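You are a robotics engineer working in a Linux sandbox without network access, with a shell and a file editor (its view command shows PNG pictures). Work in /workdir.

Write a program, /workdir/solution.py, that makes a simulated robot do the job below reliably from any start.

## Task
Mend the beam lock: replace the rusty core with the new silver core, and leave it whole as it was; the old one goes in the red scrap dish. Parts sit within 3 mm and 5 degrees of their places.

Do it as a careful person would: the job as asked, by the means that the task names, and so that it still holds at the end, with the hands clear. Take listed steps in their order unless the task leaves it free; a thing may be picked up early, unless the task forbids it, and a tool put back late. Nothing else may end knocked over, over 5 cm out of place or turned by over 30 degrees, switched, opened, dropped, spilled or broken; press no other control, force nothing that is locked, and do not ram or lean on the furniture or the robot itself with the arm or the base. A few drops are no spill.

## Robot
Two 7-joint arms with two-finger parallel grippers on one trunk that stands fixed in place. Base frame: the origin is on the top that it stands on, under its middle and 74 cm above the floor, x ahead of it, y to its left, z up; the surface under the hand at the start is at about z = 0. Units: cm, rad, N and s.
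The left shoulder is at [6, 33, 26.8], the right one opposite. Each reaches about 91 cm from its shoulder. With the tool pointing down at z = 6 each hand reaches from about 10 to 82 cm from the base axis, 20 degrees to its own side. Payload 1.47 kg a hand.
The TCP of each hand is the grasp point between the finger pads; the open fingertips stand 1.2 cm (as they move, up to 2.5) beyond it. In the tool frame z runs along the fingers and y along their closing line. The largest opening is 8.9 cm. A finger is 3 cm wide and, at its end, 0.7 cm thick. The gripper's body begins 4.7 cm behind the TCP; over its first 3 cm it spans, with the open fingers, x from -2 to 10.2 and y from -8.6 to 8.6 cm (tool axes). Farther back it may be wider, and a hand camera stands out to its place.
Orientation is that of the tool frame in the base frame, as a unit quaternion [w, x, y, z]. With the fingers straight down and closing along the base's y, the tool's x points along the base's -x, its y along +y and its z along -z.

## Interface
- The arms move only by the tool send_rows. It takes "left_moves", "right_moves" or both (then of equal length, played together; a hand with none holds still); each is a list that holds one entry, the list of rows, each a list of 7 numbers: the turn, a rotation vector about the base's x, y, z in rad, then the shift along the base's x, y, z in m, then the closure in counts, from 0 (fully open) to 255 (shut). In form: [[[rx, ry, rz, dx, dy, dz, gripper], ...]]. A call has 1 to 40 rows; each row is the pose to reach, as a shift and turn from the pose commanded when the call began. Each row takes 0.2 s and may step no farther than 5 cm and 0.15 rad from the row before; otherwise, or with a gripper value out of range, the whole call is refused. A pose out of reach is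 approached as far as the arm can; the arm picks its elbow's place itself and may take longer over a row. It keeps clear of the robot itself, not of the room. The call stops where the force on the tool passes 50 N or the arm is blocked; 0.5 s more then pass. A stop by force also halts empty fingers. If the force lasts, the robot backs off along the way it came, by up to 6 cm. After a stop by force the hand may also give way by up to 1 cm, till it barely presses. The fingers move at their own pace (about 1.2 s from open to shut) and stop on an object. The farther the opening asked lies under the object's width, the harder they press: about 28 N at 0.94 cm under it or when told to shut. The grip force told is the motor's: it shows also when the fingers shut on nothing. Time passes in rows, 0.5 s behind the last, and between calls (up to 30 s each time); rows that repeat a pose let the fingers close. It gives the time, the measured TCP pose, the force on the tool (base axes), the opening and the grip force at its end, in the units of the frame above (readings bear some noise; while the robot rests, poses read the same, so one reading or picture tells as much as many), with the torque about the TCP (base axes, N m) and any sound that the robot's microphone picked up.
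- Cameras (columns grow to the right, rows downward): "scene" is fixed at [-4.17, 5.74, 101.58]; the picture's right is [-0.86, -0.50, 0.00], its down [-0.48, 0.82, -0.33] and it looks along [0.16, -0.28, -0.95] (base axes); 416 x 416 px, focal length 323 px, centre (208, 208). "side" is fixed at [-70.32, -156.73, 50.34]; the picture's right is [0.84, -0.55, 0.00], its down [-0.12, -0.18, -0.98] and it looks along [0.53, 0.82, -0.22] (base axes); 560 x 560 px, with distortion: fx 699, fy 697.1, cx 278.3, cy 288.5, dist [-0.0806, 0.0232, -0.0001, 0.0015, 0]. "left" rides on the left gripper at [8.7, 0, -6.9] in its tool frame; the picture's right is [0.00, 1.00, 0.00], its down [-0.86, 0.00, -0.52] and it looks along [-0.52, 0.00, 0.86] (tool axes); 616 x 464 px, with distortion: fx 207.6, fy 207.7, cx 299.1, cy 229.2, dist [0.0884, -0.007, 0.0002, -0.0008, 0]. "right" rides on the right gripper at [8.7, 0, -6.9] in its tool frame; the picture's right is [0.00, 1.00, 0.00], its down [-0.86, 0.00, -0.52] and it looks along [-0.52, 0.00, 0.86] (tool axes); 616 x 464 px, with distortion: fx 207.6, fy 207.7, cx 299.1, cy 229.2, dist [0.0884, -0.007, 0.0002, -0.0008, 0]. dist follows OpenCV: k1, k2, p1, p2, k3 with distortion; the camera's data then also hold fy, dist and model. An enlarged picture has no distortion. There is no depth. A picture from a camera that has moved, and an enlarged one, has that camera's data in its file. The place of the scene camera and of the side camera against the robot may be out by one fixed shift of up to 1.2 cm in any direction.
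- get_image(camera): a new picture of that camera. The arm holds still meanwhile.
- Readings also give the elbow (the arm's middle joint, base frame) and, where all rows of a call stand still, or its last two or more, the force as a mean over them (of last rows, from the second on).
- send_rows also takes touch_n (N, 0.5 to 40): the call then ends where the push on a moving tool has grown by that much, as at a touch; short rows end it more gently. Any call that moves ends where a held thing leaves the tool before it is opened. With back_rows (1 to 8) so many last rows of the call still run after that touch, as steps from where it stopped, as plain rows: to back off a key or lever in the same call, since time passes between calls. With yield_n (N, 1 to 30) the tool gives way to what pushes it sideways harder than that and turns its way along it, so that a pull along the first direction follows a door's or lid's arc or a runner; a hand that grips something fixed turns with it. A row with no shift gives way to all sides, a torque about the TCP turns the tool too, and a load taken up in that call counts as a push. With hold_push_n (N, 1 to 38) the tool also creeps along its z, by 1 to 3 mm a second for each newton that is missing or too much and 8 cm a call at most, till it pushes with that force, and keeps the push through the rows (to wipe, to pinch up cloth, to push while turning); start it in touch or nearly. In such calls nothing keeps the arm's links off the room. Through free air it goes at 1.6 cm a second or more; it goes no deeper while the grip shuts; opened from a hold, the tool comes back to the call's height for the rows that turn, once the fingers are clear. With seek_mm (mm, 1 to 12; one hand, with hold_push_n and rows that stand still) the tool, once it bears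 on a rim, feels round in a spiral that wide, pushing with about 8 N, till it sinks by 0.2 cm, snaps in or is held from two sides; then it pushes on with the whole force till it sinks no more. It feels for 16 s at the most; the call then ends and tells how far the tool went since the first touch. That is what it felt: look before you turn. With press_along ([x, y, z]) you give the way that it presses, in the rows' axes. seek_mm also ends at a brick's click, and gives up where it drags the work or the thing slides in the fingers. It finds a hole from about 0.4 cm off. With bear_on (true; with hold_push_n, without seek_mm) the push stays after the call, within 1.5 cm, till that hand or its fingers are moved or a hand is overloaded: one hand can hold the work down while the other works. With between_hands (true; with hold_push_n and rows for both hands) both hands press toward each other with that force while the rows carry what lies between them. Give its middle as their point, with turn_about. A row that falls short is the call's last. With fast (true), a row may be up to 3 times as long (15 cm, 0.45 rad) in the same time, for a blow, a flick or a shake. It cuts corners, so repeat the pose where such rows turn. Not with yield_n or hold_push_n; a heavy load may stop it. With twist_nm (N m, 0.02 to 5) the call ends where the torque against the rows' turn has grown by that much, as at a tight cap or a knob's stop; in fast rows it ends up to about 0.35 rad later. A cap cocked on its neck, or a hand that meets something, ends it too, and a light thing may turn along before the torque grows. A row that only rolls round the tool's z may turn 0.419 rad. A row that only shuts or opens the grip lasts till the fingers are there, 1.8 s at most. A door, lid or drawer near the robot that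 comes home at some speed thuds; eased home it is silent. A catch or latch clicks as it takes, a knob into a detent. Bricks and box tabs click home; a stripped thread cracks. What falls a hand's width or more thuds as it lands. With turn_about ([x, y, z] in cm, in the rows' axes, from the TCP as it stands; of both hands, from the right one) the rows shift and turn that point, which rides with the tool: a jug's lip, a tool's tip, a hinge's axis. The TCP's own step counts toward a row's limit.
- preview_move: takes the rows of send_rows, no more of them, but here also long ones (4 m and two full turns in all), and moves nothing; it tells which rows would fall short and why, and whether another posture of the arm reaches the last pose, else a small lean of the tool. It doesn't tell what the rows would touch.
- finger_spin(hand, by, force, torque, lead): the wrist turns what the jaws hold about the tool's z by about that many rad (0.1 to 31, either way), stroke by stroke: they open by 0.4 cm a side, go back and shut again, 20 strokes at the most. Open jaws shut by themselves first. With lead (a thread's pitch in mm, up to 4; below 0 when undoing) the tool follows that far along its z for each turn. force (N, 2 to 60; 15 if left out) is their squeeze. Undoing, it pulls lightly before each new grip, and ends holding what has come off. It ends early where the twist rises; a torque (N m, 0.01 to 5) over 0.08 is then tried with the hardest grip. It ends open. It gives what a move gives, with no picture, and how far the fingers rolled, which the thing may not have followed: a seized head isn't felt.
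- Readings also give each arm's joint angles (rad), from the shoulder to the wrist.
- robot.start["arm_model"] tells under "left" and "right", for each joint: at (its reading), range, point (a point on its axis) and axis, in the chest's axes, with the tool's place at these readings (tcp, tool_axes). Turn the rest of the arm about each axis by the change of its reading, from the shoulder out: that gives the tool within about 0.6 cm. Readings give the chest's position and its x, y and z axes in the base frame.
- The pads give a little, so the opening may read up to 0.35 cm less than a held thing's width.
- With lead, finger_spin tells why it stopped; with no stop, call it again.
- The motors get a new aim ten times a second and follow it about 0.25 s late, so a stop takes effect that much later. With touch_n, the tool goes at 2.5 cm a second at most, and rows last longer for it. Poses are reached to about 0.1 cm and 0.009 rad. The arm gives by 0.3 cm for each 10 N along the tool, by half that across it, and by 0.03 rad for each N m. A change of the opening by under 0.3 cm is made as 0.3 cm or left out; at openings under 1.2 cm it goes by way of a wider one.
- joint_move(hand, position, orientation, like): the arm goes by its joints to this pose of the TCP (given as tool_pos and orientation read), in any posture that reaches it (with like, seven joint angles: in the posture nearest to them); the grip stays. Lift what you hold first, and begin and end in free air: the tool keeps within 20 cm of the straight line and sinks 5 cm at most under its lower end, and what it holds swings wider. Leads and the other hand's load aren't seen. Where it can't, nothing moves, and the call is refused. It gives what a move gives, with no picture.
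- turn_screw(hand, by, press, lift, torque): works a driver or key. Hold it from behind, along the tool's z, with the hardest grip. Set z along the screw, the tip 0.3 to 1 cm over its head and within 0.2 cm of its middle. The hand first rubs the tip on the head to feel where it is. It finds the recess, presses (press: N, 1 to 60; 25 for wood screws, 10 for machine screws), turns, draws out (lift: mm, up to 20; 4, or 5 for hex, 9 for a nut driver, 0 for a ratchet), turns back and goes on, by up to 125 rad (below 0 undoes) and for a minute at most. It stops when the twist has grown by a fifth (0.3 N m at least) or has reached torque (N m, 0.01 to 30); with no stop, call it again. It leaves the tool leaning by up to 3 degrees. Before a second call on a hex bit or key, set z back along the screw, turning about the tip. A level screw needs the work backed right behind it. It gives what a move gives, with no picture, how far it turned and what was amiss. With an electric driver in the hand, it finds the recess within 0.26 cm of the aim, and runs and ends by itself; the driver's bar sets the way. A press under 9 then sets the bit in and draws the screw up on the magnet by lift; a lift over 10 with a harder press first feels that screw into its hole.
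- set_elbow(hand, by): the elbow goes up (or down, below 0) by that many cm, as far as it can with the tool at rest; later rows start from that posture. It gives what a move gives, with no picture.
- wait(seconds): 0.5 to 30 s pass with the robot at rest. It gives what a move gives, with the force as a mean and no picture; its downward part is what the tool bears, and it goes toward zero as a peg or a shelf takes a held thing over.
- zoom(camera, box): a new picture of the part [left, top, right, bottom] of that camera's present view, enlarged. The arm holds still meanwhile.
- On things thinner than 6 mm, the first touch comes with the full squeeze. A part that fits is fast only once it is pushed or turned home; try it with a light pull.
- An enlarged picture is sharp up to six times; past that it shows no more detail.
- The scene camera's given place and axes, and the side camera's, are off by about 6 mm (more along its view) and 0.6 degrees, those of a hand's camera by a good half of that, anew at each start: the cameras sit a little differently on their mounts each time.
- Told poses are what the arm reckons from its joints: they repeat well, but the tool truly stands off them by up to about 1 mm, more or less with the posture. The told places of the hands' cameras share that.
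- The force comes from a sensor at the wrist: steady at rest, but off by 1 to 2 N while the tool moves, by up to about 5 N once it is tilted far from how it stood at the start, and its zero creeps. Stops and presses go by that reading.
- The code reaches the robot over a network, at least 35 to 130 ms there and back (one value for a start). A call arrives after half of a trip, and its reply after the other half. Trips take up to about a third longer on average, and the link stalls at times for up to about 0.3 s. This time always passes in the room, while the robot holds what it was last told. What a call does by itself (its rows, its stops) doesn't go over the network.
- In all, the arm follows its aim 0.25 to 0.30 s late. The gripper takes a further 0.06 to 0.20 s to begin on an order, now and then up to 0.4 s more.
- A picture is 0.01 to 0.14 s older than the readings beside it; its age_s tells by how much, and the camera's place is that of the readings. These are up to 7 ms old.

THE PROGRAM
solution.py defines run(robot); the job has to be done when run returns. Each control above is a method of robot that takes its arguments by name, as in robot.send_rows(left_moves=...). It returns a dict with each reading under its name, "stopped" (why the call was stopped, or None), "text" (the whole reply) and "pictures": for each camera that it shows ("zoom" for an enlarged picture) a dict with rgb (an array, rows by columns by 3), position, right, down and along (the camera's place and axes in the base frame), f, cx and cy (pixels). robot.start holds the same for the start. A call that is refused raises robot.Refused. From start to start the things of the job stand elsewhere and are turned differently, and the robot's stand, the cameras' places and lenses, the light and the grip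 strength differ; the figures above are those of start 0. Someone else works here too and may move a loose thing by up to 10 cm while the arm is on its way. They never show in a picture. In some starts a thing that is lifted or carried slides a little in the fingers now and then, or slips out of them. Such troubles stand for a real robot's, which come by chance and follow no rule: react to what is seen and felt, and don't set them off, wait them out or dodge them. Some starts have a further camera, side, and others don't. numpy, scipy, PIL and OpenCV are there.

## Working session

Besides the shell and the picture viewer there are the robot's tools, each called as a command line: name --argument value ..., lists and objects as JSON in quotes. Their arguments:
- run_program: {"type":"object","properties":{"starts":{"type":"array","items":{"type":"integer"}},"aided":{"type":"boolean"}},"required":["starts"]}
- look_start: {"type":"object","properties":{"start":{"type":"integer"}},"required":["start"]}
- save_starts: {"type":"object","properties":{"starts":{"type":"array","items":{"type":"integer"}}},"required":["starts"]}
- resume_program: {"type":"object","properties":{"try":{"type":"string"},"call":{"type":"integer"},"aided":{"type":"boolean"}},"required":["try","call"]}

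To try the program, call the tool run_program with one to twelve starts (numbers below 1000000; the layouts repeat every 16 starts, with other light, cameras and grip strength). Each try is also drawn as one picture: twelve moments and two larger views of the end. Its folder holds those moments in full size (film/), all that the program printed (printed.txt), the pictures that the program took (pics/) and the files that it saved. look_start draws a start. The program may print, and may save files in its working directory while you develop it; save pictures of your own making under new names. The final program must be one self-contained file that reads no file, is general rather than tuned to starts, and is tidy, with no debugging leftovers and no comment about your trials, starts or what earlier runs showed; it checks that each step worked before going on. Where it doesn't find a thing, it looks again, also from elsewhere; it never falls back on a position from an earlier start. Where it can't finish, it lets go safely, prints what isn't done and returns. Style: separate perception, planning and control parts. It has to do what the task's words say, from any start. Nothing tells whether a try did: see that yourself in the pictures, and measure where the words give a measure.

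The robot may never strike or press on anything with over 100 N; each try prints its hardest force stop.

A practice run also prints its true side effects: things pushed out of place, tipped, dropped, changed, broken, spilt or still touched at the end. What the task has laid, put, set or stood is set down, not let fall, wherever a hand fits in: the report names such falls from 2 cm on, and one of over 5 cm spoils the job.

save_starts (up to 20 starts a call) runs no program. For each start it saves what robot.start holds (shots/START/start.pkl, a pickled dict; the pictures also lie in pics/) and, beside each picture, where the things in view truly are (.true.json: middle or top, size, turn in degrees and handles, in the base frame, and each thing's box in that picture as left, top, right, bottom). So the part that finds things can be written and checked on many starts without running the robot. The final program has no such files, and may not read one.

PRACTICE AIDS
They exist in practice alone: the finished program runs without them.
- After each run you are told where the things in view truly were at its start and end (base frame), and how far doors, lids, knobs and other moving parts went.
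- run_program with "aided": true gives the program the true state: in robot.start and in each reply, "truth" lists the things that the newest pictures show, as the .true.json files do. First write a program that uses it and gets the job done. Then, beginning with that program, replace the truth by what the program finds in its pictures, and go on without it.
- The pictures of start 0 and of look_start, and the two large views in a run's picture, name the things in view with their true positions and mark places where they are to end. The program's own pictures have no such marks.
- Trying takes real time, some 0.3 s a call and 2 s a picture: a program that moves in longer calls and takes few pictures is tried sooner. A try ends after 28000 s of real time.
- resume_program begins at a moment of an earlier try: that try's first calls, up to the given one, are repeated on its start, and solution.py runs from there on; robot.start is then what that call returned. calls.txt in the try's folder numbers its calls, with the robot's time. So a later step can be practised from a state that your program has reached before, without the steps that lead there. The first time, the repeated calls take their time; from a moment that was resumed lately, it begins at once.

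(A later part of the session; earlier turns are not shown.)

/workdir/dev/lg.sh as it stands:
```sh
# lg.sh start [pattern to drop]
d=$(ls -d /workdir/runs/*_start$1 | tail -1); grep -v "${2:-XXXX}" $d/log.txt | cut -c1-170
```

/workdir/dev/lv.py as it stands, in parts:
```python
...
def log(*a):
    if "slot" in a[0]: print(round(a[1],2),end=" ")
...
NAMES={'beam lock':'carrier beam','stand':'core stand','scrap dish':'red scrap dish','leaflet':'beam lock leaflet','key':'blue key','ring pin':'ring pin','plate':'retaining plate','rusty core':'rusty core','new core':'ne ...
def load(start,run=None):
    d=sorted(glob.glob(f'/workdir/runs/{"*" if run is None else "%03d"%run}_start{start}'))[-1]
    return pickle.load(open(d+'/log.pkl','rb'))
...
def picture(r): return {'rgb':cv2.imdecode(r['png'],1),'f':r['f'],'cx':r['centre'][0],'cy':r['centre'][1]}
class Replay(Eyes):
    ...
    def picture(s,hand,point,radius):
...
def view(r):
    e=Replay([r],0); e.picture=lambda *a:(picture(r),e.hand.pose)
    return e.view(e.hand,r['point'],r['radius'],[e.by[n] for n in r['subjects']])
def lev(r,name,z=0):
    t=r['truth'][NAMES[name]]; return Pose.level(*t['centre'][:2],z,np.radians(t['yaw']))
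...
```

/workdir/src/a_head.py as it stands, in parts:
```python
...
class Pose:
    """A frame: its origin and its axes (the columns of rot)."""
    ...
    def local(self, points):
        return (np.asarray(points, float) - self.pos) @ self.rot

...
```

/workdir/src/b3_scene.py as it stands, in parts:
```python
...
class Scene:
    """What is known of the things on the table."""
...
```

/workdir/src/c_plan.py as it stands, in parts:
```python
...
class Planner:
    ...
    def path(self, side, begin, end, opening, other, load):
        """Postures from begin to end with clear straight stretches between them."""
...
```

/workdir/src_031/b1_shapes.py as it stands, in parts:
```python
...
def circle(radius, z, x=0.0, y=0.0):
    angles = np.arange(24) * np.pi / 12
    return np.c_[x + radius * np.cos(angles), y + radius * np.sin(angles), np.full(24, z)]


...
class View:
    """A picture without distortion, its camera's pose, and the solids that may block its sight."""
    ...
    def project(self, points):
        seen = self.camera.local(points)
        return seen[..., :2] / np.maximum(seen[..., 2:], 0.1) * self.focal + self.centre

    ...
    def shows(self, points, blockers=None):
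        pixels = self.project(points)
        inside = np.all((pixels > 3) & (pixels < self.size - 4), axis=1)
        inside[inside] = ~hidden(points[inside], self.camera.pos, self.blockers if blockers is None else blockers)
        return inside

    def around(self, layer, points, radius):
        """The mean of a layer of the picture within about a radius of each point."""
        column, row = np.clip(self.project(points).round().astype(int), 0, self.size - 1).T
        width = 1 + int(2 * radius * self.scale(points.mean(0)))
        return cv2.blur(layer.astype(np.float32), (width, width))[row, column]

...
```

```bash
cd /workdir; sh dev/lg.sh 230 'glided\|changed by as\|letters\|worth\|by joints' | awk '/fit the new core/{p=1} p' | tail -n +91 | awk '!/discover/ || $(NF-9)>0.5' | grep -v 'discover' | cut -c1-140 | head -60; grep -c discover runs/033_start230/log.txt; ls runs/033_start230/ runs/033_start230/film
```

```text
   width 1.24
   [65] offer r new core 0.75 err [ 0.02 -0.09 -0.01] yaw 0.3 tilt 48.0/48
  both [ 2.2  0.1 -1.2] [-0.2 -0.4  0.4]
   [66] hold r new core 0.72 err [ 0.02 -0.21  0.05] yaw 0.2 tilt 48.2/48
   slid [-0.   -0.01 -0.  ] [ 0. -0.  0.]
   STOP 343 send_rows stopped in row 5 (right hand): the held thing left the tool; the commanded pose is now the measured one
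   rows stopped in row 5 (right hand): the held thing left the tool; the commanded pose is now the measured one []
  TROUBLE the new core left the fingers
   [77] resolve r new core 0.32 err [-10.64  16.68   4.16] yaw -14.2 tilt 65.7/87
   [78] resolve r new core 0.32 err [-10.64  16.68   4.16] yaw -14.2 tilt 65.7/87
   [88] resolve r new core 0.12 err [-11.71   6.55   4.85] yaw 97.5 tilt 172.8/87
   [89] resolve r new core 0.12 err [-11.71   6.55   4.85] yaw 97.5 tilt 172.8/87
   [90] resolve r new core 0.28 err [-0.63  1.25  0.74] yaw -50.4 tilt 44.8/87
   [91] resolve r new core 0.28 err [-0.63  1.25  0.74] yaw -50.4 tilt 44.8/87
   [101] resolve r new core 0.29 err [-0.66  0.95  0.4 ] yaw -16.8 tilt 140.6/87
   [102] resolve r new core 0.29 err [-0.66  0.95  0.4 ] yaw -16.8 tilt 140.6/87
   [103] resolve r new core 0.32 err [-10.48  16.99   3.81] yaw -14.7 tilt 101.4/87
   [104] resolve r new core 0.32 err [-10.48  16.99   3.81] yaw -14.7 tilt 101.4/87
   [115] resolve r new core 0.32 err [-10.45  17.1    4.14] yaw 148.8 tilt 65.5/87
   [116] resolve r new core 0.32 err [-10.45  17.1    4.14] yaw 148.8 tilt 65.5/87
   [122] resolve l new core 0.25 err [ -6.6  -22.57   0.86] yaw 131.2 tilt 24.5/87
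   [123] resolve l new core 0.25 err [ -6.6  -22.57   0.86] yaw 131.2 tilt 24.5/87
   [124] resolve l new core 0 
   [125] resolve l new core 0 
   [134] resolve r new core 0.35 err [ 0.12 -0.26  0.01] yaw -19.0 tilt 143.1/87
   [135] resolve r new core 0.35 err [ 0.12 -0.26  0.01] yaw -19.0 tilt 143.1/87
   [140] resolve r new core 0.18 err [-7.3  43.01  0.03] yaw -116.9 tilt 115.8/87
   [141] resolve r new core 0.18 err [-7.3  43.01  0.03] yaw -116.9 tilt 115.8/87
   [152] resolve r new core 0.35 err [ -6.6  -21.84   2.26] yaw -20.5 tilt 150.7/87
   [153] resolve r new core 0.35 err [ -6.6  -21.84   2.26] yaw -20.5 tilt 150.7/87
  TROUBLE the new core isn't seen
   [174] resolve l new core 0.28 err [-10.62  16.29   3.82] yaw 171.7 tilt 72.8/87
   [175] resolve l new core 0.28 err [-10.62  16.29   3.82] yaw 171.7 tilt 72.8/87
   [176] resolve l new core 0.32 err [-0.08  0.19 -0.12] yaw 77.2 tilt 26.7/87
   [177] resolve l new core 0.32 err [-0.08  0.19 -0.12] yaw 77.2 tilt 26.7/87
   [187] resolve l new core 0.33 err [-0.05  0.72  0.23] yaw -93.2 tilt 154.4/87
   [188] resolve l new core 0.33 err [-0.05  0.72  0.23] yaw -93.2 tilt 154.4/87
   [193] resolve r new core 0.37 err [0.05 0.07 0.28] yaw 146.9 tilt 25.3/87
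   [194] resolve r new core 0.37 err [0.05 0.07 0.28] yaw 146.9 tilt 25.3/87
   [202] resolve l new core 0.32 err [-10.92  17.12   2.53] yaw -25.9 tilt 122.1/87
   [203] resolve l new core 0.32 err [-10.92  17.12   2.53] yaw -25.9 tilt 122.1/87
   [204] resolve l new core 0.33 err [-2.71 35.47  1.1 ] yaw -30.0 tilt 175.5/87
   [205] resolve l new core 0.33 err [-2.71 35.47  1.1 ] yaw -30.0 tilt 175.5/87
   [212] resolve r new core 0.38 err [0.05 0.19 0.28] yaw 114.6 tilt 32.1/87
   [213] resolve r new core 0.38 err [0.05 0.19 0.28] yaw 114.6 tilt 32.1/87
   [229] resolve r new core 0.18 err [-8.76 35.18  0.26] yaw 44.4 tilt 157.9/87
   [230] resolve r new core 0.18 err [-8.76 35.18  0.26] yaw 44.4 tilt 157.9/87
   [231] resolve r new core 0.32 err [-2.4  35.42  1.12] yaw 69.9 tilt 162.2/87
   [232] resolve r new core 0.32 err [-2.4  35.42  1.12] yaw 69.9 tilt 162.2/87
  TROUBLE the new core isn't seen
   [255] resolve l new core 0.3 err [-10.44  16.99   3.73] yaw -17.1 tilt 100.0/87
   [256] resolve l new core 0.3 err [-10.44  16.99   3.73] yaw -17.1 tilt 100.0/87
   [266] resolve l new core 0.11 err [-11.58   6.65   4.85] yaw -32.4 tilt 168.4/87
   [267] resolve l new core 0.11 err [-11.58   6.65   4.85] yaw -32.4 tilt 168.4/87
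   [268] resolve l new core 0.3 err [-10.07  17.79   2.57] yaw -124.0 tilt 138.3/87
   [269] resolve l new core 0.3 err [-10.07  17.79   2.57] yaw -124.0 tilt 138.3/87
   [279] resolve l new core 0.37 err [-0.09  0.69  0.21] yaw -146.7 tilt 156.2/87
   [280] resolve l new core 0.37 err [-0.09  0.69  0.21] yaw -146.7 tilt 156.2/87
   [281] resolve l new core 0.33 err [-10.53  16.52   2.9 ] yaw -2.3 tilt 118.2/87
   [282] resolve l new core 0.33 err [-10.53  16.52   2.9 ] yaw -2.3 tilt 118.2/87
1020
runs/033_start230/:
calls.txt
film
film.png
log.pkl
log.txt
pics
printed.txt
replies.txt
solution.py

runs/033_start230/film:
00_0s.png
01_71s.png
02_166s.png
03_325s.png
04_651s.png
05_914s.png
06_1411s.png
07_1922s.png
08_2509s.png
09_2941s.png
10_3436s.png
11_3825s.png
```

```bash
cd /workdir/dev; cat > x.py <<'E'
from lv import *
L=load(230)
for i,r in enumerate(L):
    if r['radius']>10 and i>60:
        t=r['truth'].get('new silver core'); v=view(r); c=np.array(t['centre'])
        print(i,r['side'],r['point'],round(r['radius'],1),Pose(*r['camera']).pos,c,t['tilt'],v.project(c),v.shows(c[None]+[0,0,0.3]))
E
python x.py | head -40
```

```text
67 right [23.78 -2.58  0.  ] 15.9 [ 23.73 -10.6   32.58] [ 26.2 -10.9   1.4] 87 [249.65  33.58] [ True]
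79 right [23.78 -2.58  0.  ] 21.9 [19.22 -2.94 41.57] [ 26.2 -10.9   1.4] 87 [188.69 262.73] [ True]
92 right [22.   -4.41  0.  ] 21.9 [ 5.84 -7.61 41.57] [ 26.2 -10.9   1.4] 87 [218.27 291.69] [ True]
105 right [42.   -4.41  0.  ] 21.9 [33.49  1.31 41.56] [ 26.2 -10.9   1.4] 87 [155.35 -78.99] [False]
110 right [22.   19.59  0.  ] 21.9 [17.79 19.88 41.49] [ 26.2 -10.9   1.4] 87 [338.76 584.38] [False]
117 right [ 22.   -28.41   0.  ] 21.9 [  7.72 -24.89  41.54] [ 26.2 -10.9   1.4] 87 [550.52 289.68] [ True]
126 left [42.   19.59  0.  ] 21.9 [43.11 16.71 41.62] [ 26.2 -10.9   1.4] 87 [-279.86 -182.12] [False]
129 right [ 42.   -28.41   0.  ] 21.9 [ 36.97 -30.1   41.56] [ 26.2 -10.9   1.4] 87 [505.38 458.08] [False]
136 left [22.   41.59  0.  ] 21.9 [25.75 29.97 41.58] [ 26.2 -10.9   1.4] 87 [  256.72 -2203.45] [False]
142 left [42.   41.59  0.  ] 21.9 [44.22 36.27 41.58] [ 26.2 -10.9   1.4] 87 [ 1309.93 -2954.05] [False]
147 right [ 22.   -50.41   0.  ] 21.9 [ 13.08 -63.12  41.56] [ 26.2 -10.9   1.4] 87 [301.13 615.61] [False]
154 right [ 42.   -50.41   0.  ] 21.9 [ 47.34 -60.25  41.49] [ 26.2 -10.9   1.4] 87 [440.99 623.87] [False]
158 left [23.78 -2.58  0.  ] 15.9 [ 23.67 -10.72  32.59] [ 26.2 -10.9   1.4] 87 [249.96  31.63] [ True]
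166 left [23.78 -2.58  0.  ] 21.9 [18.6  -6.62 41.61] [ 26.2 -10.9   1.4] 87 [248.04  65.54] [ True]
178 left [22.   -4.41  0.  ] 21.9 [17.65  7.97 41.58] [ 26.2 -10.9   1.4] 87 [208.13 292.39] [ True]
189 right [42.   -4.41  0.  ] 21.9 [ 54.73 -15.46  41.49] [ 26.2 -10.9   1.4] 87 [597.68 122.87] [ True]
195 left [22.   19.59  0.  ] 21.9 [29.3  16.79 41.62] [ 26.2 -10.9   1.4] 87 [783.71 159.63] [False]
206 right [ 22.   -28.41   0.  ] 21.9 [ 28.92 -34.65  41.54] [ 26.2 -10.9   1.4] 87 [245.43 452.06] [ True]
214 left [42.   19.59  0.  ] 21.9 [38.92 13.64 41.6 ] [ 26.2 -10.9   1.4] 87 [ 681.52 -616.75] [False]
221 right [ 42.   -28.41   0.  ] 21.9 [ 25.92 -21.93  41.6 ] [ 26.2 -10.9   1.4] 87 [593.44 -34.84] [False]
225 left [22.   41.59  0.  ] 21.9 [35.55 43.19 41.58] [ 26.2 -10.9   1.4] 87 [1135.8   174.84] [False]
233 left [42.   41.59  0.  ] 21.9 [42.01 36.27 41.61] [ 26.2 -10.9   1.4] 87 [ 1219.5 -2987.9] [False]
237 right [ 22.   -50.41   0.  ] 21.9 [ 13.61 -50.75  41.64] [ 26.2 -10.9   1.4] 87 [867.09 286.94] [False]
242 right [ 42.   -50.41   0.  ] 21.9 [ 37.8  -48.68  41.59] [ 26.2 -10.9   1.4] 87 [1060.4  -115.06] [False]
246 left [23.78 -2.58  0.  ] 15.9 [ 23.6  -10.76  32.54] [ 26.2 -10.9   1.4] 87 [248.24  30.92] [ True]
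257 left [23.78 -2.58  0.  ] 21.9 [11.06 -1.43 41.56] [ 26.2 -10.9   1.4] 87 [186.8 265.6] [ True]
270 left [22.   -4.41  0.  ] 21.9 [11.61 -0.49 41.58] [ 26.2 -10.9   1.4] 87 [214.25 289.38] [ True]
283 left [42.   -4.41  0.  ] 21.9 [37.11  2.13 41.65] [ 26.2 -10.9   1.4] 87 [ 147.7  -107.49] [False]
289 left [22.   19.59  0.  ] 21.9 [34.78 18.82 41.64] [ 26.2 -10.9   1.4] 87 [783.65 169.24] [False]
298 right [ 22.   -28.41   0.  ] 21.9 [ 25.87 -39.14  41.53] [ 26.2 -10.9   1.4] 87 [249.64 442.99] [ True]
308 left [42.   19.59  0.  ] 21.9 [31.11 17.42 41.66] [ 26.2 -10.9   1.4] 87 [-249.44  -73.54] [False]
314 right [23.78 -2.58  0.  ] 15.9 [15.72 -2.54 32.51] [ 26.2 -10.9   1.4] 87 [144.84 281.8 ] [ True]
322 right [23.78 -2.58  0.  ] 21.9 [ 11.22 -10.34  41.53] [ 26.2 -10.9   1.4] 87 [194.94 266.94] [ True]
332 right [22.   -4.41  0.  ] 21.9 [14.75 -3.65 41.56] [ 26.2 -10.9   1.4] 87 [215.89 290.32] [ True]
343 right [42.   -4.41  0.  ] 21.9 [30.05 -6.54 41.54] [ 26.2 -10.9   1.4] 87 [196.19 -55.6 ] [False]
347 right [22.   19.59  0.  ] 21.9 [14.32 11.44 41.54] [ 26.2 -10.9   1.4] 87 [-120.56  293.8 ] [False]
355 right [ 22.   -28.41   0.  ] 21.9 [ 26.47 -36.33  41.54] [ 26.2 -10.9   1.4] 87 [ 10.13 152.67] [ True]
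362 left [42.   19.59  0.  ] 21.9 [41.63 26.53 41.65] [ 26.2 -10.9   1.4] 87 [137.85 563.33] [False]
368 right [ 42.   -28.41   0.  ] 21.9 [ 32.47 -40.97  41.51] [ 26.2 -10.9   1.4] 87 [515.3  441.04] [ True]
375 left [22.   41.59  0.  ] 21.9 [13.35 34.6  41.63] [ 26.2 -10.9   1.4] 87 [-432.06  282.86] [False]Exception ignored on flushing sys.stdout:
BrokenPipeError: [Errno 32] Broken pipe
```

```bash
cd /workdir/dev; python lv.py 230: 90n 91n 134n 135n 176n 79n
```

```text
(no output)
```

View /workdir/dev/m.png

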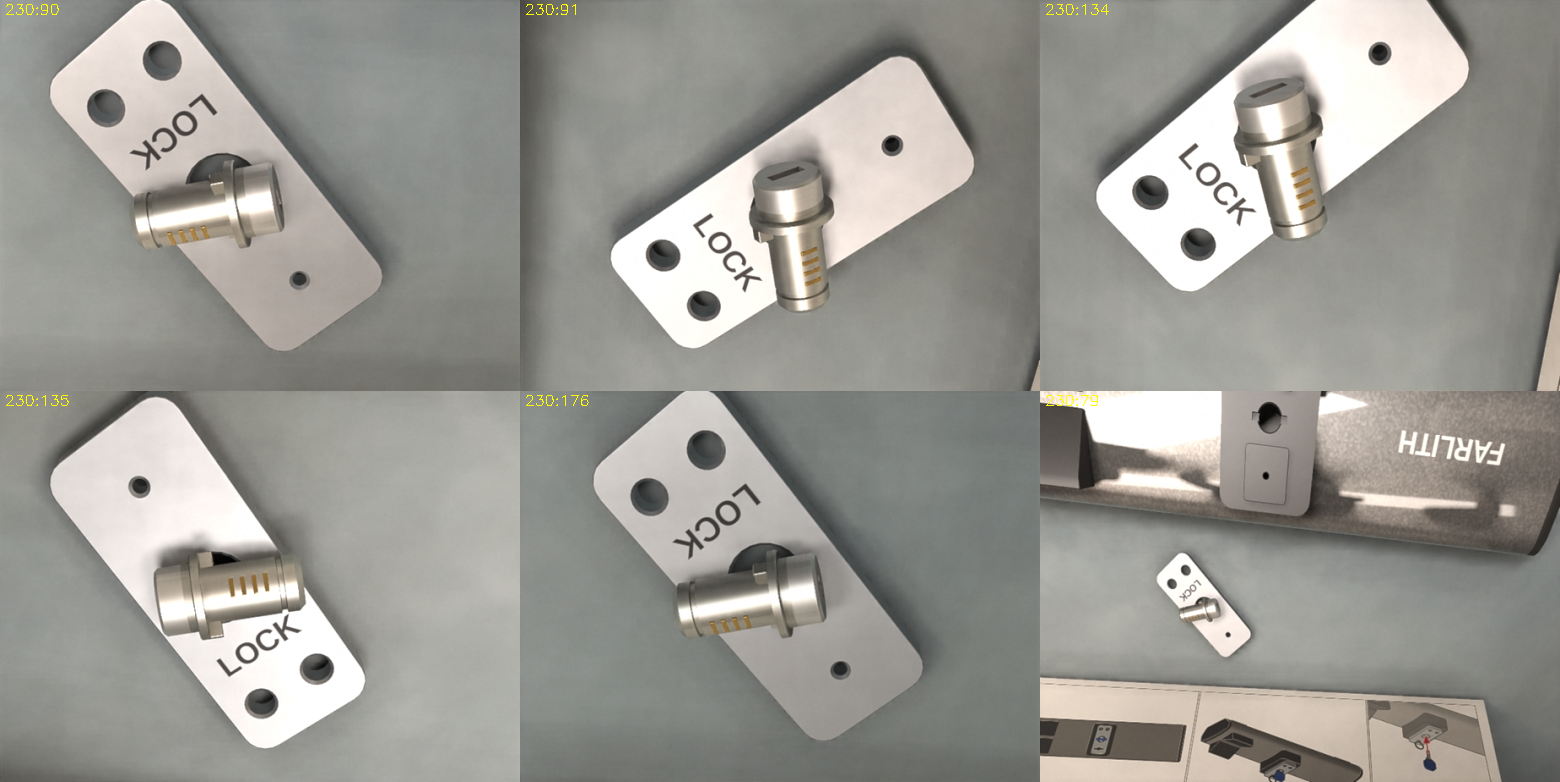

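```bash
cd /workdir/dev; cat > x.py <<'E'
from lv import *
import os
rows=[]
for d in sorted(glob.glob('/workdir/runs/03[123]_start*')+glob.glob('/workdir/runs/02[5-8]_start*')):
    if not os.path.exists(d+'/log.pkl'): continue
    L=pickle.load(open(d+'/log.pkl','rb')); out={}
    for r in L:
        ns=[n for n in r['notes'] if n['pose'] is not None and 'core' in n['name'] and n['support']>0.5]
        if not ns: continue
        n=max(ns,key=lambda n:n['support']); p=Pose(*n['pose'])
        c=p([0,0,1.6]); who=[k for k in('rusty core','new silver core') if k in r['truth'] and np.linalg.norm(c-r['truth'][k]['centre'])<0.7]
        if not who: continue
        v=View(picture(r),Pose(*r['camera']))
        pts=p(np.vstack([circle(0.4,z) for z in (2.3,2.6,2.9)]))
        px=v.project(pts).round().astype(int); px=np.clip(px,0,v.size-1)
        col=v.rgb[px[:,1],px[:,0]].astype(float)+4
        out.setdefault(who[0][0],[]).append((np.median(col[:,0]/col[:,2]),n['tag'][:2]))
    print(d[-12:],' | '.join(k+' '+' '.join(f'{x:.2f}{t}' for x,t in (sorted(v)[:2] if k=='r' else sorted(v)[-2:])) for k,v in sorted(out.items())))
E
python x.py
```

```text
/025_start15 
026_start194 n 1.10di 1.11lo | r 2.40di 2.48re
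026_start197 n 0.95lo 0.96di
027_start192 n 1.10se 1.12ho | r 2.19re 2.21re
027_start193 n 1.03di
027_start196 n 1.12re 1.13di
027_start207 n 0.98re 1.00ho | r 2.20re 2.24re
028_start193 n 1.03di | r 1.62di
028_start194 n 1.10di 1.12lo | r 1.92re 2.12re
028_start195 n 1.14di 1.14lo | r 2.41se 2.43re
028_start196 n 1.13re 1.13di | r 2.44di 2.46re
028_start197 n 1.01se 1.02ho | r 2.19re 2.27di
028_start198 n 1.12di | r 2.46di 2.47di
031_start195 n 1.13lo 1.14di | r 2.45re 2.46se
031_start196 n 1.15di 1.15re | r 2.48di 2.49re
031_start198 n 1.12di 1.13lo | r 2.42re 2.46re
031_start199 n 0.99re 1.01di | r 1.45di 2.00lo
031_start200 n 1.04lo 1.05lo | r 2.34re 2.42re
031_start201 n 1.02ho 1.03lo | r 2.24re 2.26re
032_start213 n 1.08di 1.11lo | r 2.47re 2.55di
032_start214 n 1.06di 1.08lo | r 2.28di 2.30re
032_start216 n 1.12lo 1.13ho | r 2.43re 2.52re
032_start218 n 1.15lo 1.17di | r 2.43re 2.46re
032_start219 n 1.21lo 1.23lo | r 2.59re 2.67re
032_start220 n 1.15lo 1.16lo | r 2.53re 2.58re
032_start221 n 1.16ho 1.17se | r 2.52re 2.60di
032_start222 n 1.14ho 1.19di | r 2.57re 2.60re
033_start224 n 1.04lo 1.05lo | r 2.18re 2.20re
033_start225 n 1.15lo 1.17di | r 2.52re 2.55di
033_start226 n 1.14di 1.23lo | r 2.50re 2.50re
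033_start227 n 1.18di 1.19ho | r 1.89di 1.89re
033_start228 n 1.23re 1.25re | r 2.52re 2.54re
033_start229 n 1.11di 1.12lo | r 2.49se 2.52re
033_start230 n 1.18di 1.19di | r 2.50re 2.52re
033_start231 n 1.16re 1.18di | r 2.60re 2.61re
033_start232 n 1.19ho 1.19of | r 2.65re 2.68se
033_start233 n 1.16ho 1.21lo | r 2.56re 2.58re
033_start234 n 1.20lo 1.21ho | r 2.61re 2.65re
033_start235 n 1.05re 1.06re | r 2.34di
```

```bash
cd /workdir; sh dev/lg.sh 228 'glided\|changed by as\|letters\|worth\|by joints\|discover' | awk '/take the ring pin/{p=1} /take the plate/{p=0} /fit the ring pin/{p=1} p' | cut -c1-140 | head -50
```

```text
take the ring pin out
   [29] locate l beam lock 0.77 err [ 0.02 -0.08] yaw -0.1 tilt 0.0/0
   closing [ 0.01  0.01 -0.01] None
   width 0.24
  pulled ring pin left [-0.9  0.5 -0.6] pop
   [30] locate l stand 0.89 err [-0.01 -0.03] yaw 0.5 tilt 0.0/0
   [31] hold l ring pin 0.6 err [ 0.02  0.04 -0.01] yaw -0.7 tilt 0.8/0
   slid [-0.06 -0.   -0.06] [ 0.01 -0.01  0.  ]
   touch [0.5 0.3 0.9] 0.81
   press [-0.3  0.7  6.7] 0.81 
  insert ring pin 14 0.01 
   [32] locate l stand 0.91 err [-0.   -0.01] yaw 0.6 tilt 0.0/0
   [33] seat l ring pin 0.77 err [0.07 0.03 0.05] yaw -2.1 tilt 4.7/5
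fit the ring pin
   [68] locate r stand 0.88 err [-0.06 -0.03] yaw 0.3 tilt 0.0/0
   [69] seat r ring pin 0.52 err [-0.03  0.01  0.01] yaw 28.7 tilt 8.3/7
   closing [-0.03 -0.02 -0.07] None
   width 0.24
  pulled ring pin right [-1.1  0.4 -0.8] 
   [70] hold r ring pin 0.81 err [-0.13 -0.27 -0.04] yaw -0.4 tilt 9.3/3
   slid [-0.1  -0.01 -0.03] [-0.01  0.06  0.  ]
   [71] locate r beam lock 0.76 err [-0.03 -0.02] yaw -0.2 tilt 0.0/0
   [72] hold r ring pin 0.83 err [-0.03  0.34  0.07] yaw -0.1 tilt 0.1/6
   slid [-0.  0. -0.] [ 0. -0.  0.]
   touch [-0.1  1.1 -1.2] 2.28
   press [-1.2 -1.2  5.9] 2.27 
  insert ring pin 14 1.48 
   touch [ 0.1  3.4 -1.2] 2.58
   press [-1.  -1.1  5.8] 2.3 
  insert ring pin 13 1.5 
   touch [-0.1  0.3  0. ] 2.94
   press [ 1.6 -0.2  5.2] 2.01 
  insert ring pin 12 1.2 
   touch [-0.3  0.   0.8] 3.08
   press [-0.6 -0.6  6.2] 2.21 
  insert ring pin 11 1.41 
   touch [-0.6 -0.1  0. ] 2.97
   press [-0.9 -1.7  5.2] 2.21 
  insert ring pin 10 1.41 
   touch [-0.1 -0.2  0.5] 3.12
   press [-0.9 -1.   6.1] 3.12 
  insert ring pin 9 2.32 
   [73] hold r ring pin 0.83 err [0.01 0.34 0.04] yaw -0.1 tilt 1.5/5
   slid [ 0.04  0.01 -0.01] [-0.    0.03 -0.  ]
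   touch [0.4 0.1 0.5] 2.38
   press [-0.6 -2.   5.7] 2.28 
  insert ring pin 14 1.48 
   touch [0.  0.5 0. ] 3.08
   press [-0.7 -1.6  6.1] 2.3 
  insert ring pin 13 1.5 
```

```bash
cd /workdir/dev; cat > x.py <<'E'
from lv import *
L=load(228)
for i in (33,69,70,72,73,74,75,76):
    r=L[i]; T=Pose(*r['hands'][r['side']][0]); t=r['truth']['ring pin']; n=r['notes'][-1]; p=Pose(*n['pose'])
    print(i,n['tag'],'tool',T.pos,'x',T.rot[:,0],'z',T.rot[:,2],'true local',T.local(t['centre']),'est',T.local(p([0,0,2.35])),'axis',T.rot.T@p.rot[:,2],t['tilt'],t['yaw'])
print(t)
E
python x.py; python lv.py 228: 33 69 70 72
```

```text
33 seat tool [23.67 25.12 12.64] x [-0.07 -1.   -0.  ] z [ 0.  0. -1.] true local [ 0.04 -0.03  9.44] est [ 0.01 -0.1   9.39] axis [-0.04 -0.07 -1.  ] 5 86.0
69 seat tool [23.87 25.21 12.31] x [0.11 0.99 0.  ] z [ 0.  0. -1.] true local [-0.37 -0.47  9.11] est [-0.37 -0.5   9.1 ] axis [-0.09 -0.11 -0.99] 7 51.0
70 hold tool [23.21 24.83 12.25] x [0.18 0.98 0.  ] z [ 0.  0. -1.] true local [0.18 0.05 2.95] est [-0.11 -0.04  2.99] axis [-0.16 -0.01 -0.99] 3 80.0
72 hold tool [16.37 -2.94 18.3 ] x [ 0.11 -0.98 -0.16] z [-0.01  0.16 -0.99] true local [ 0.24 -0.02  3.  ] est [-0.11 -0.03  2.99] axis [-0.16 -0.01 -0.99] 6 -84.0
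73 hold tool [16.43 -3.27 17.59] x [ 0.1  -0.98 -0.16] z [-0.01  0.16 -0.99] true local [0.21 0.02 3.  ] est [-0.13 -0.03  3.01] axis [-0.18 -0.01 -0.98] 5 -84.0
74 locate tool [16.36 -3.14 18.32] x [ 0.11 -0.98 -0.18] z [-0.    0.18 -0.98] true local [ 0.21 -0.03  2.93] est [ 2.25  3.   15.74] axis [-0.18 -0.02 -0.98] 6 -84.0
75 hold tool [16.36 -3.14 18.32] x [ 0.11 -0.98 -0.18] z [-0.    0.18 -0.98] true local [ 0.21 -0.03  2.93] est [-0.14 -0.03  3.08] axis [-0.18 -0.01 -0.98] 6 -84.0
76 hold tool [16.36 -3.27 17.62] x [ 0.11 -0.98 -0.18] z [-0.01  0.18 -0.98] true local [ 0.25 -0.04  2.92] est [-0.13 -0.03  3.  ] axis [-0.2  -0.01 -0.98] 6 -84.0
{'name': 'ring pin', 'centre': [16.4, -3.0, 14.7], 'size': [2.2, 0.7, 4.7], 'yaw': -84.0, 'tilt': 6, 'foot_top_z': [12.2, 17.1]}
```

View /workdir/dev/m.png

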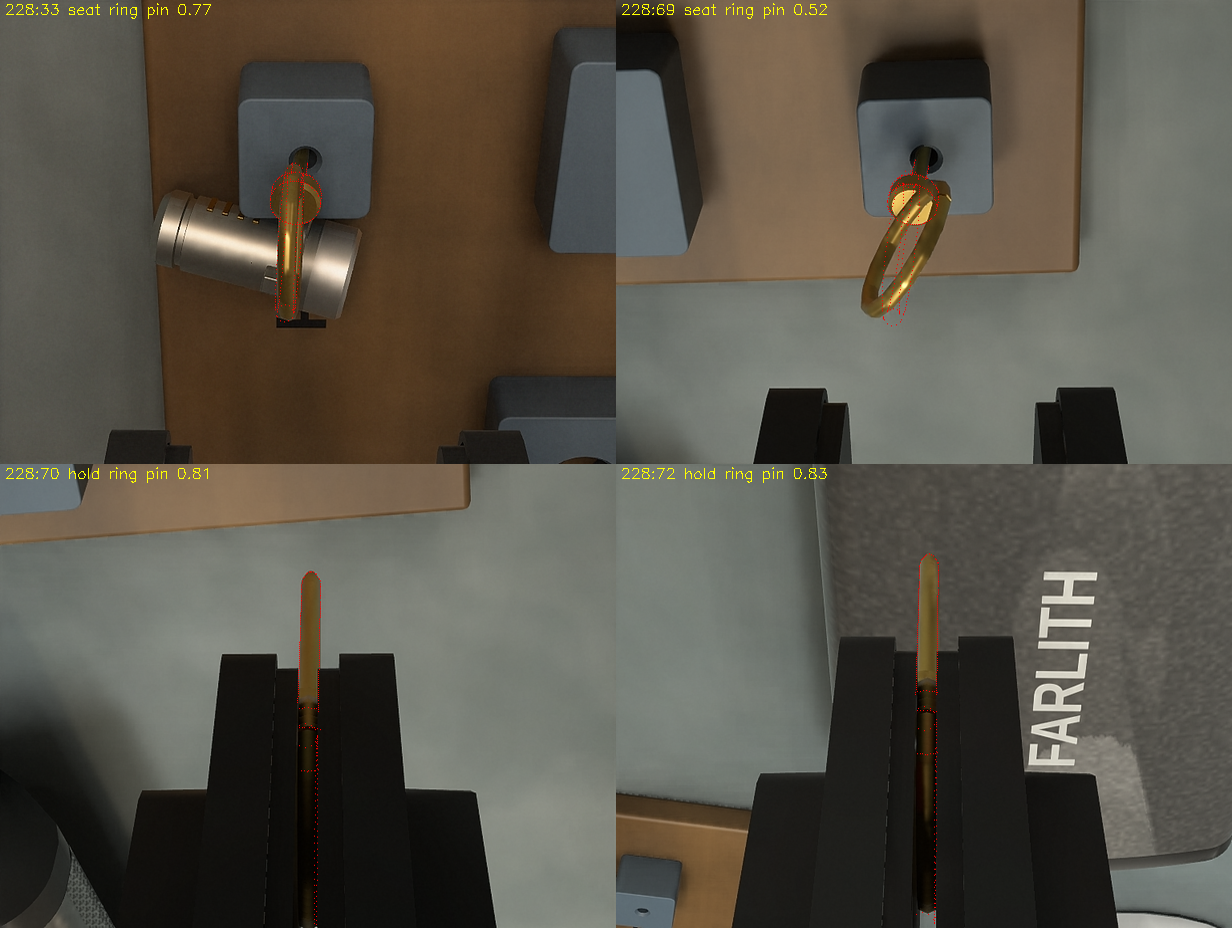

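```bash
cd /workdir; sh dev/lg.sh 235 'glided\|changed by as\|letters\|discover' | awk '/put the rusty/{p=1} p' | cut -c1-200 | head -40; sh dev/lg.sh 224 'glided\|changed by as\|letters\|worth\|by joints' | grep -n 'dish\|TROUBLE' | head -24 | cut -c1-120
```

```text
put the rusty core in the scrap dish
   worth 0.05 0.84
   worth 0.05 0.84
   worth 0.03 0.84
   by joints right None [ 2.29  0.39 -2.33  1.75  0.05  1.55 -1.07] [ 1.89 -0.81 -0.83  2.7   2.51 -1.14 -1.7 ] 0.84
   [36] locate r beam lock 0.74 err [0.02 0.05] yaw 0.3 tilt 0.0/0
   closing [-0.01  0.03 -0.03] None
   width 1.48
  pulled rusty core right [ 0.   2.1 -0.3] pop
DROP rusty core [17.7, -49.07, 16.32]
   rows left the tool []
  TROUBLE the rusty core left the fingers
   no posture 0.21
  TROUBLE the right arm finds no way to [ 13. -42.   3.]
   by joints right None [ 0.16 -0.64 -0.66  2.39  2.75 -1.31 -0.29] [-0.29 -0.92 -0.59  3.07 -0.49  1.43  0.14] 0.1
   refused it found no way there; nothing moved [-0.25 -0.99 -0.53  3.05 -0.51  1.44  0.09] [-0.29 -0.92 -0.59  3.07 -0.49  1.43  0.14]
   refused it found no way there; nothing moved [-0.25 -0.99 -0.53  3.05 -0.51  1.44  0.09] [-0.29 -0.92 -0.59  3.07 -0.49  1.43  0.14]
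   by joints right None [-0.25 -0.99 -0.53  3.05 -0.51  1.44  0.09] [-0.74 -0.82 -0.03  3.09 -0.13  1.31 -0.19] 0.02
   refused it found no way there; nothing moved [-0.48 -0.93 -0.3   3.06 -0.34  1.37 -0.04] [-0.74 -0.82 -0.03  3.09 -0.13  1.31 -0.19]
   refused it found no way there; nothing moved [-0.48 -0.93 -0.3   3.06 -0.34  1.37 -0.04] [-0.74 -0.82 -0.03  3.09 -0.13  1.31 -0.19]
   by joints right None [-0.48 -0.93 -0.3   3.06 -0.34  1.37 -0.04] [ 1.87  0.96 -2.47  3.08  0.34  1.36 -0.61] 0.06
   refused it found no way there; nothing moved [ 1.61  0.82 -2.23  2.96  0.23  1.32 -0.54] [ 1.87  0.96 -2.47  3.08  0.34  1.36 -0.61]
   refused it found no way there; nothing moved [ 1.61  0.82 -2.23  2.96  0.23  1.32 -0.54] [ 1.87  0.96 -2.47  3.08  0.34  1.36 -0.61]
   by joints right None [ 1.61  0.82 -2.23  2.96  0.23  1.32 -0.54] [ 2.56  0.84  2.92  3.09 -0.26  1.34 -0.08] 0.04
   refused it found no way there; nothing moved [ 2.01  1.05  2.83  2.6  -0.1   1.45  0.09] [ 2.56  0.84  2.92  3.09 -0.26  1.34 -0.08]
   refused it found no way there; nothing moved [ 2.01  1.05  2.83  2.6  -0.1   1.45  0.09] [ 2.56  0.84  2.92  3.09 -0.26  1.34 -0.08]
   by joints right None [ 2.01  1.05  2.83  2.6  -0.1   1.45  0.09] [ 0.97 -0.58 -1.47  2.76  2.55 -1.05 -2.53] 0.1
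   jm None [-4.16  0.19 -0.48  0.15 -3.62  4.29  3.99]
   refused it found no way there; nothing moved [ 0.66 -0.8  -1.39  2.56  2.28 -0.95 -2.5 ] [ 0.97 -0.58 -1.47  2.76  2.55 -1.05 -2.53]
   refused it found no way there; nothing moved [ 0.66 -0.8  -1.39  2.56  2.28 -0.95 -2.5 ] [ 0.97 -0.58 -1.47  2.76  2.55 -1.05 -2.53]
  TROUBLE the right arm finds no way to [ 11. -42.   3.]
  TROUBLE no hand gets at the rusty core
  TROUBLE no hand gets at the rusty core
  TROUBLE no hand gets at the rusty core
  TROUBLE no hand gets at the rusty core
  TROUBLE no hand gets at the rusty core
  TROUBLE no hand gets at the rusty core
  TROUBLE no hand gets at the rusty core
  TROUBLE no hand gets at the rusty core
  TROUBLE no hand gets at the rusty core
1:find the lock, the stand, the dish and the new core
16:   [9] discover 0.46  r scrap dish 0.48 err [ 0.15 -0.02] yaw -175.1 tilt 0.0/0
17:   [9] discover 0.45  r scrap dish 0.44 err [-0.35  0.2 ] yaw 174.0 tilt 0.0/0
18:   [9] discover 0.44  r scrap dish 0.47 err [-1.5   1.48] yaw 90.3 tilt 0.0/0
19:   [11] discover 0.46  r scrap dish 0.51 err [0.28 1.96] yaw 0.4 tilt 0.0/0
20:   [12] discover 0.46  r scrap dish 0.5 err [-1.28  2.9 ] yaw -89.8 tilt 0.0/0
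21:   [13] discover 0.45  r scrap dish 0.45 err [-0.48  0.23] yaw 173.8 tilt 0.0/0
22:  TROUBLE the scrap dish isn't seen
25:   [19] discover 0.52  r scrap dish 0.49 err [ 0.11 -0.06] yaw -174.8 tilt 0.0/0
26:   [19] discover 0.49  r scrap dish 0.51 err [-0.3  0. ] yaw -4.1 tilt 0.0/0
27:   [19] discover 0.43  r scrap dish 0.47 err [-1.47  1.47] yaw 90.3 tilt 0.0/0
28:   [21] discover 0.48  r scrap dish 0.49 err [0.07 1.92] yaw 0.3 tilt 0.0/0
29:   [22] discover 0.45  r scrap dish 0.5 err [-1.29  2.89] yaw -89.8 tilt 0.0/0
30:   [21] discover 0.45  r scrap dish 0.51 err [0.27 1.91] yaw 0.3 tilt 0.0/0
31:  TROUBLE the scrap dish isn't seen
34:   [28] discover 0.43  r scrap dish 0.39 err [-1.22  1.45] yaw 90.3 tilt 0.0/0
35:   [31] discover 0.47  r scrap dish 0.51 err [0.17 1.94] yaw 0.3 tilt 0.0/0
36:   [32] discover 0.46  r scrap dish 0.47 err [-1.19  2.9 ] yaw 90.2 tilt 0.0/0
37:   [33] discover 0.45  r scrap dish 0.33 err [-0.45  0.55] yaw -10.8 tilt 0.0/0
38:  TROUBLE the scrap dish isn't seen
41:   [39] discover 0.46  r scrap dish 0.5 err [ 0.12 -0.05] yaw -175.2 tilt 0.0/0
42:   [39] discover 0.46  r scrap dish 0.45 err [-1.46  1.5 ] yaw 90.3 tilt 0.0/0
43:   [39] discover 0.46  r scrap dish 0.43 err [-0.39  0.18] yaw 173.2 tilt 0.0/0
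44:   [41] discover 0.47  r scrap dish 0.84 err [-0.13 -0.05] yaw 0.2 tilt 0.0/0
```

```bash
cd /workdir/dev; cat > x.py <<'E'
from lv import *
L=load(235); r=L[-1]
for k,t in r['truth'].items(): print(k,t['centre'],t['yaw'],t['tilt'])
print([i for i,r in enumerate(L) if any(n['name']=='rusty core' for n in r['notes'])])
L=load(224); print([(i,round(max(n['support'] for n in r['notes']),2)) for i,r in enumerate(L) if any(n['name']=='scrap dish' for n in r['notes'])])
E
python x.py; cat lay2.py | head -50; cat lg2.py
```

```text
carrier beam [20.9, -23.6, 4.2] -85.0 0
new silver core [24.2, 8.0, 1.8] -86.0 80
retaining plate [33.9, 0.3, 0.4] -85.0 0
ring pin [23.3, 4.8, 3.2] -97.0 2
blue key [18.4, 5.5, 3.5] -97.0 0
from lay import *
def logged(s):
    for d in sorted(glob.glob('/workdir/runs/0[2-9]*_start*'))[::-1]+sorted(glob.glob('/workdir/runs/01*_start*'))[::-1]:
        if int(d.split('start')[1])%16!=s or not glob.glob(d+'/log.pkl'): continue
        try:
            L=pickle.load(open(d+'/log.pkl','rb')); i,r=next((i,r) for i,r in enumerate(L) if 'new core' in r['scene'])
        except (StopIteration,FileNotFoundError,KeyError):
            ns=[n for n in L[-1].get('notes',[]) if n['name']=='new core' and n['pose']] if L else []
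            if not ns: continue
            sc,hand,by=state(L[-1]); sc.new_core.put(Pose(*max(ns,key=lambda n:n['support'])['pose'])); break
        sc,hand,by=state(r); break
    else:
        sc,P,T=layout(s); t=T['new silver core']; print('(truth)',end=''); lie(sc.new_core,*t['centre'][:2],np.radians(t['yaw']+90),0.9*(t['centre'][2]>1.3))
    room=Room(sc); room.widen(sc.lock.pose.pos,60)
    for part in (sc.key,sc.pin): part.put(part.berth.seats[0],sc.stand)
    sc.plate.put(None); sc.old_core.put(None)
    return sc,Planner(pickle.load(open(f'/workdir/shots/{s}/start.pkl','rb')),room)
def plot(sc,part,tools,title,half=9):
    im=np.full((464,616,3),255,np.uint8); k=232/half; c=part.middle
    px=lambda p:np.c_[308-(p[:,1]-c[1])*k,232-(p[:,0]-c[0])*k].astype(np.int32)
    for t in sc.standing(part):
        for f,h in t.boxes:
            cv2.polylines(im,[cv2.convexHull(px((t.pose@f)(cuboid(*[(-a,a) for a in h]))))],True,(120,120,120))
    for y in (-33,33): cv2.circle(im,tuple(map(int,px(np.array([[6,y,0]]))[0])),int(5.2*k),(0,0,0))
    for p in px(part.pose(part.shape.points)): cv2.circle(im,tuple(map(int,p)),1,(0,150,0))
    for (tool,o),col in zip(tools,[(255,0,0),(0,0,255),(200,0,200),(0,150,150)]):
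        for s in (-1,1): cv2.polylines(im,[cv2.convexHull(px(tool(cuboid((-1.55,1.7),(s*o/2,s*(o/2+.8)),(fingertip(o)-.15,fingertip(o)-.5)))))],True,col)
    cv2.putText(im,title[:60],(4,450),0,0.55,(0,0,0),1); return '',im
if __name__=='__main__':
  items=[]
  for s in range(16):
    sc,P=logged(s); g=P.loose_grip(sc.new_core,True); print(s,sc.new_core.middle,show(P,sc.new_core,g))
    if g.rank<0.5:
        items.append(plot(sc,sc.new_core,[(g.poses[1],g.opening)],f'{s} '+show(P,sc.new_core,g)))
  sheet(items,3,420)
from lay2 import *
def case(start,run,i,name,ho,n=1):
    L=load(start,run); r=L[i]; sc,hand,by=state(r); room=Room(sc); room.widen(sc.lock.pose.pos,60); P=Planner(pickle.load(open(f'/workdir/shots/{start%16}/start.pkl','rb')),room)
    part=by[name]; part.put(Pose(*max([n for n in L[i]['notes'] if n['name']==name],key=lambda n:n['support'])['pose']))
    t=time.time(); g=P.loose_grip(part,ho); h=P.shove(part); print(start,name,part.middle,show(P,part,g),'\n    ',show(P,part,h),round(time.time()-t,1))
    return plot(sc,part,([(g.poses[1],g.opening)] if g.side else [(Pose([99,0,0]),1)])+([(p,0) for p in h.poses[1:]]),f'{start} '+show(P,part,g))
if __name__=='__main__':
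    L=load(193,28); i=max(k for k,r in enumerate(L) if any(n['name']=='rusty core' and n['support']>.6 for n in r['notes']))
    sheet([case(199,31,34,'rusty core',False),case(198,31,51,'new core',True),case(195,31,58,'ring pin',True),case(196,28,46,'rusty core',False),case(195,28,53,'ring pin',True),case(193,28,i,'rusty core',False)],3,420)Traceback (most recent call last):
  File "/workdir/dev/x.py", line 3, in <module>
    for k,t in r['truth'].items(): print(k,t['centre'],t['yaw'],t['tilt'])
                                           ~^^^^^^^^^^
KeyError: 'centre'
```

```bash
cd /workdir/dev; python lv.py 224: 8n 9 10n 11 40n 41
```

```text
(no output)
```

View /workdir/dev/m.png

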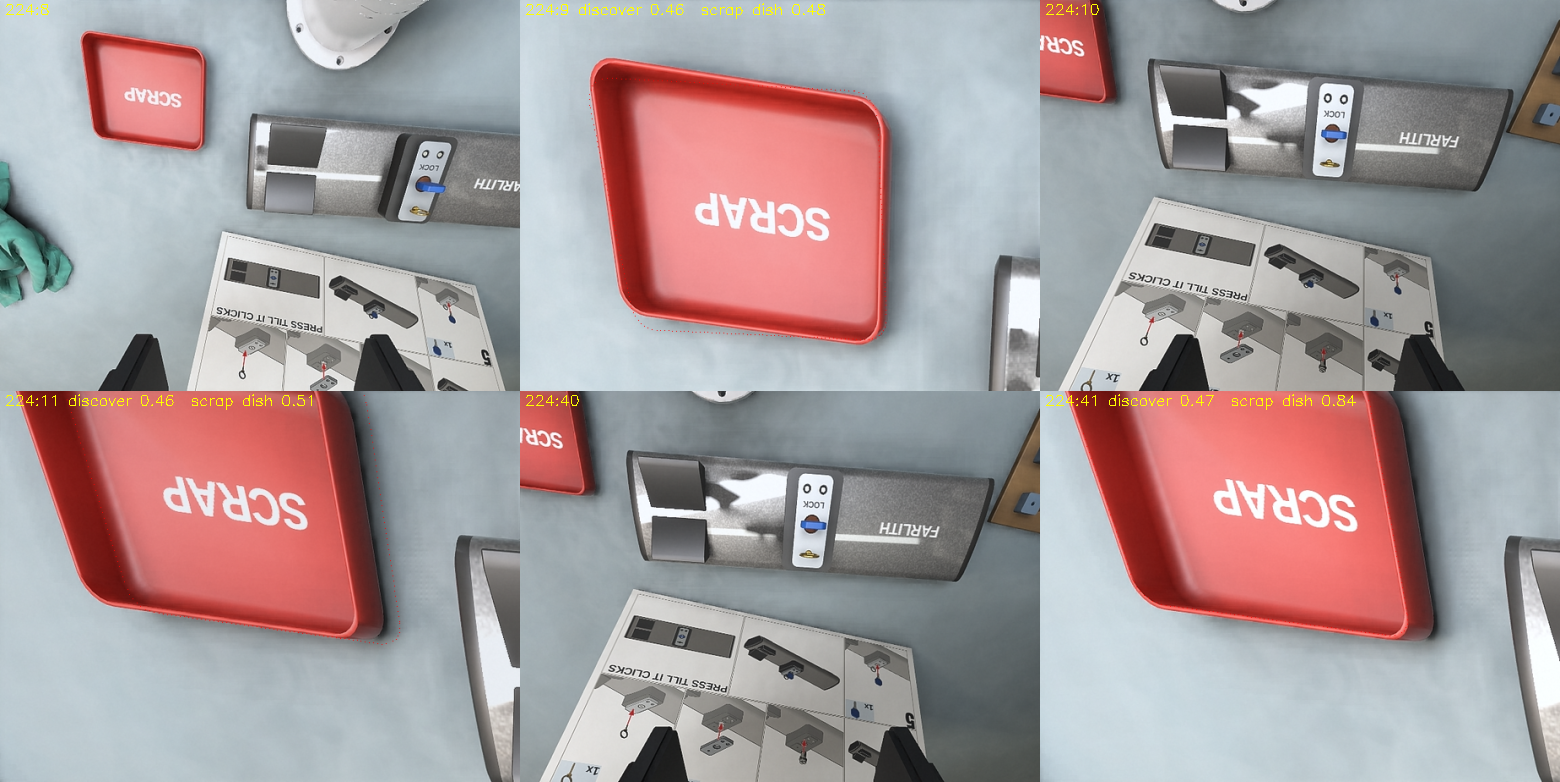

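```bash
cd /workdir/dev; cat > x.py <<'E'
from lv import *
import os
L=load(224); r=L[8]; v=view(r); p=lev(L[41],'scrap dish'); sc=Scene(); d=sc.dish
spots=p([[0,0,1.5]]); print(v.around(d.colour(*np.moveaxis(v.rgb+4.0,2,0)),spots,d.size/6))
x,y=v.project(p([[0,2.5,.4]]))[0].astype(int); print(v.rgb[y,x])
out=[]
for dd in sorted(glob.glob('/workdir/runs/03[123]_start*')):
    L=pickle.load(open(dd+'/log.pkl','rb')); a=[]
    for i,r in enumerate(L[:30]):
        if r['radius']<25: continue
        v=View(picture(r),Pose(*r['camera'])); row=[]
        for name,t in(('scrap dish',sc.dish),('stand',sc.stand)):
            q=next((q for q in L if NAMES[name] in q['truth']),None)
            s=lev(q,name)([t.spot])
            if v.shows(s)[0]:
                R,G,B=np.moveaxis(v.rgb+4.0,2,0)
                a.append((name[:2],v.around(t.colour(R,G,B),s,t.size/6)[0], v.around(R>1.3*G if name[1]=='c' else t.colour(R,G,B),s,t.size/3)[0]))
    print(dd[-8:],[(n,'%.2f %.2f'%(min(x[1] for x in a if x[0]==n),min(x[2] for x in a if x[0]==n))) for n in {x[0] for x in a}],end='; ')
E
python x.py
```

```text
[0.02]
[240 148 149]
start195 [('sc', '0.63 0.87'), ('st', '1.00 0.94')]; start196 [('sc', '0.58 0.88'), ('st', '1.00 0.83')]; start198 [('sc', '0.69 0.89'), ('st', '1.00 0.85')]; start199 [('sc', '0.52 0.86'), ('st', '1.00 0.85')]; start200 [('sc', '0.59 0.87'), ('st', '0.99 0.82')]; start201 [('sc', '0.51 0.84'), ('st', '0.95 0.81')]; start213 [('sc', '0.48 0.84'), ('st', '1.00 0.93')]; start214 [('sc', '0.57 0.87'), ('st', '1.00 0.89')]; start216 [('sc', '0.58 0.85'), ('st', '0.98 0.82')]; start218 [('sc', '0.57 0.85'), ('st', '1.00 0.89')]; start219 [('sc', '0.60 0.87'), ('st', '1.00 0.85')]; start220 [('sc', '0.52 0.84'), ('st', '1.00 0.92')]; start221 [('sc', '0.48 0.86'), ('st',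 '1.00 0.94')]; start222 [('sc', '0.65 0.89'), ('st', '1.00 0.84')]; start224 [('sc', '0.00 0.82'), ('st', '0.99 0.80')]; start225 [('sc', '0.47 0.82'), ('st', '1.00 0.86')]; start226 [('sc', '0.52 0.84'), ('st', '1.00 0.87')]; start227 [('sc', '0.60 0.86'), ('st', '1.00 0.95')]; start228 [('sc', '0.60 0.88'), ('st', '1.00 0.87')]; start229 [('sc', '0.46 0.82'), ('st', '1.00 0.92')]; start230 [('sc', '0.57 0.85'), ('st', '1.00 0.88')]; start231 [('sc', '0.49 0.85'), ('st', '1.00 0.87')]; start232 [('sc', '0.63 0.89'), ('st', '0.98 0.84')]; start233 [('sc', '0.62 0.89'), ('st', '0.96 0.82')]; start234 [('sc', '0.54 0.84'), ('st', '1.00 0.88')]; start235 [('sc', '0.59 0.86'), ('st', '1.00 0.81')]; 
```

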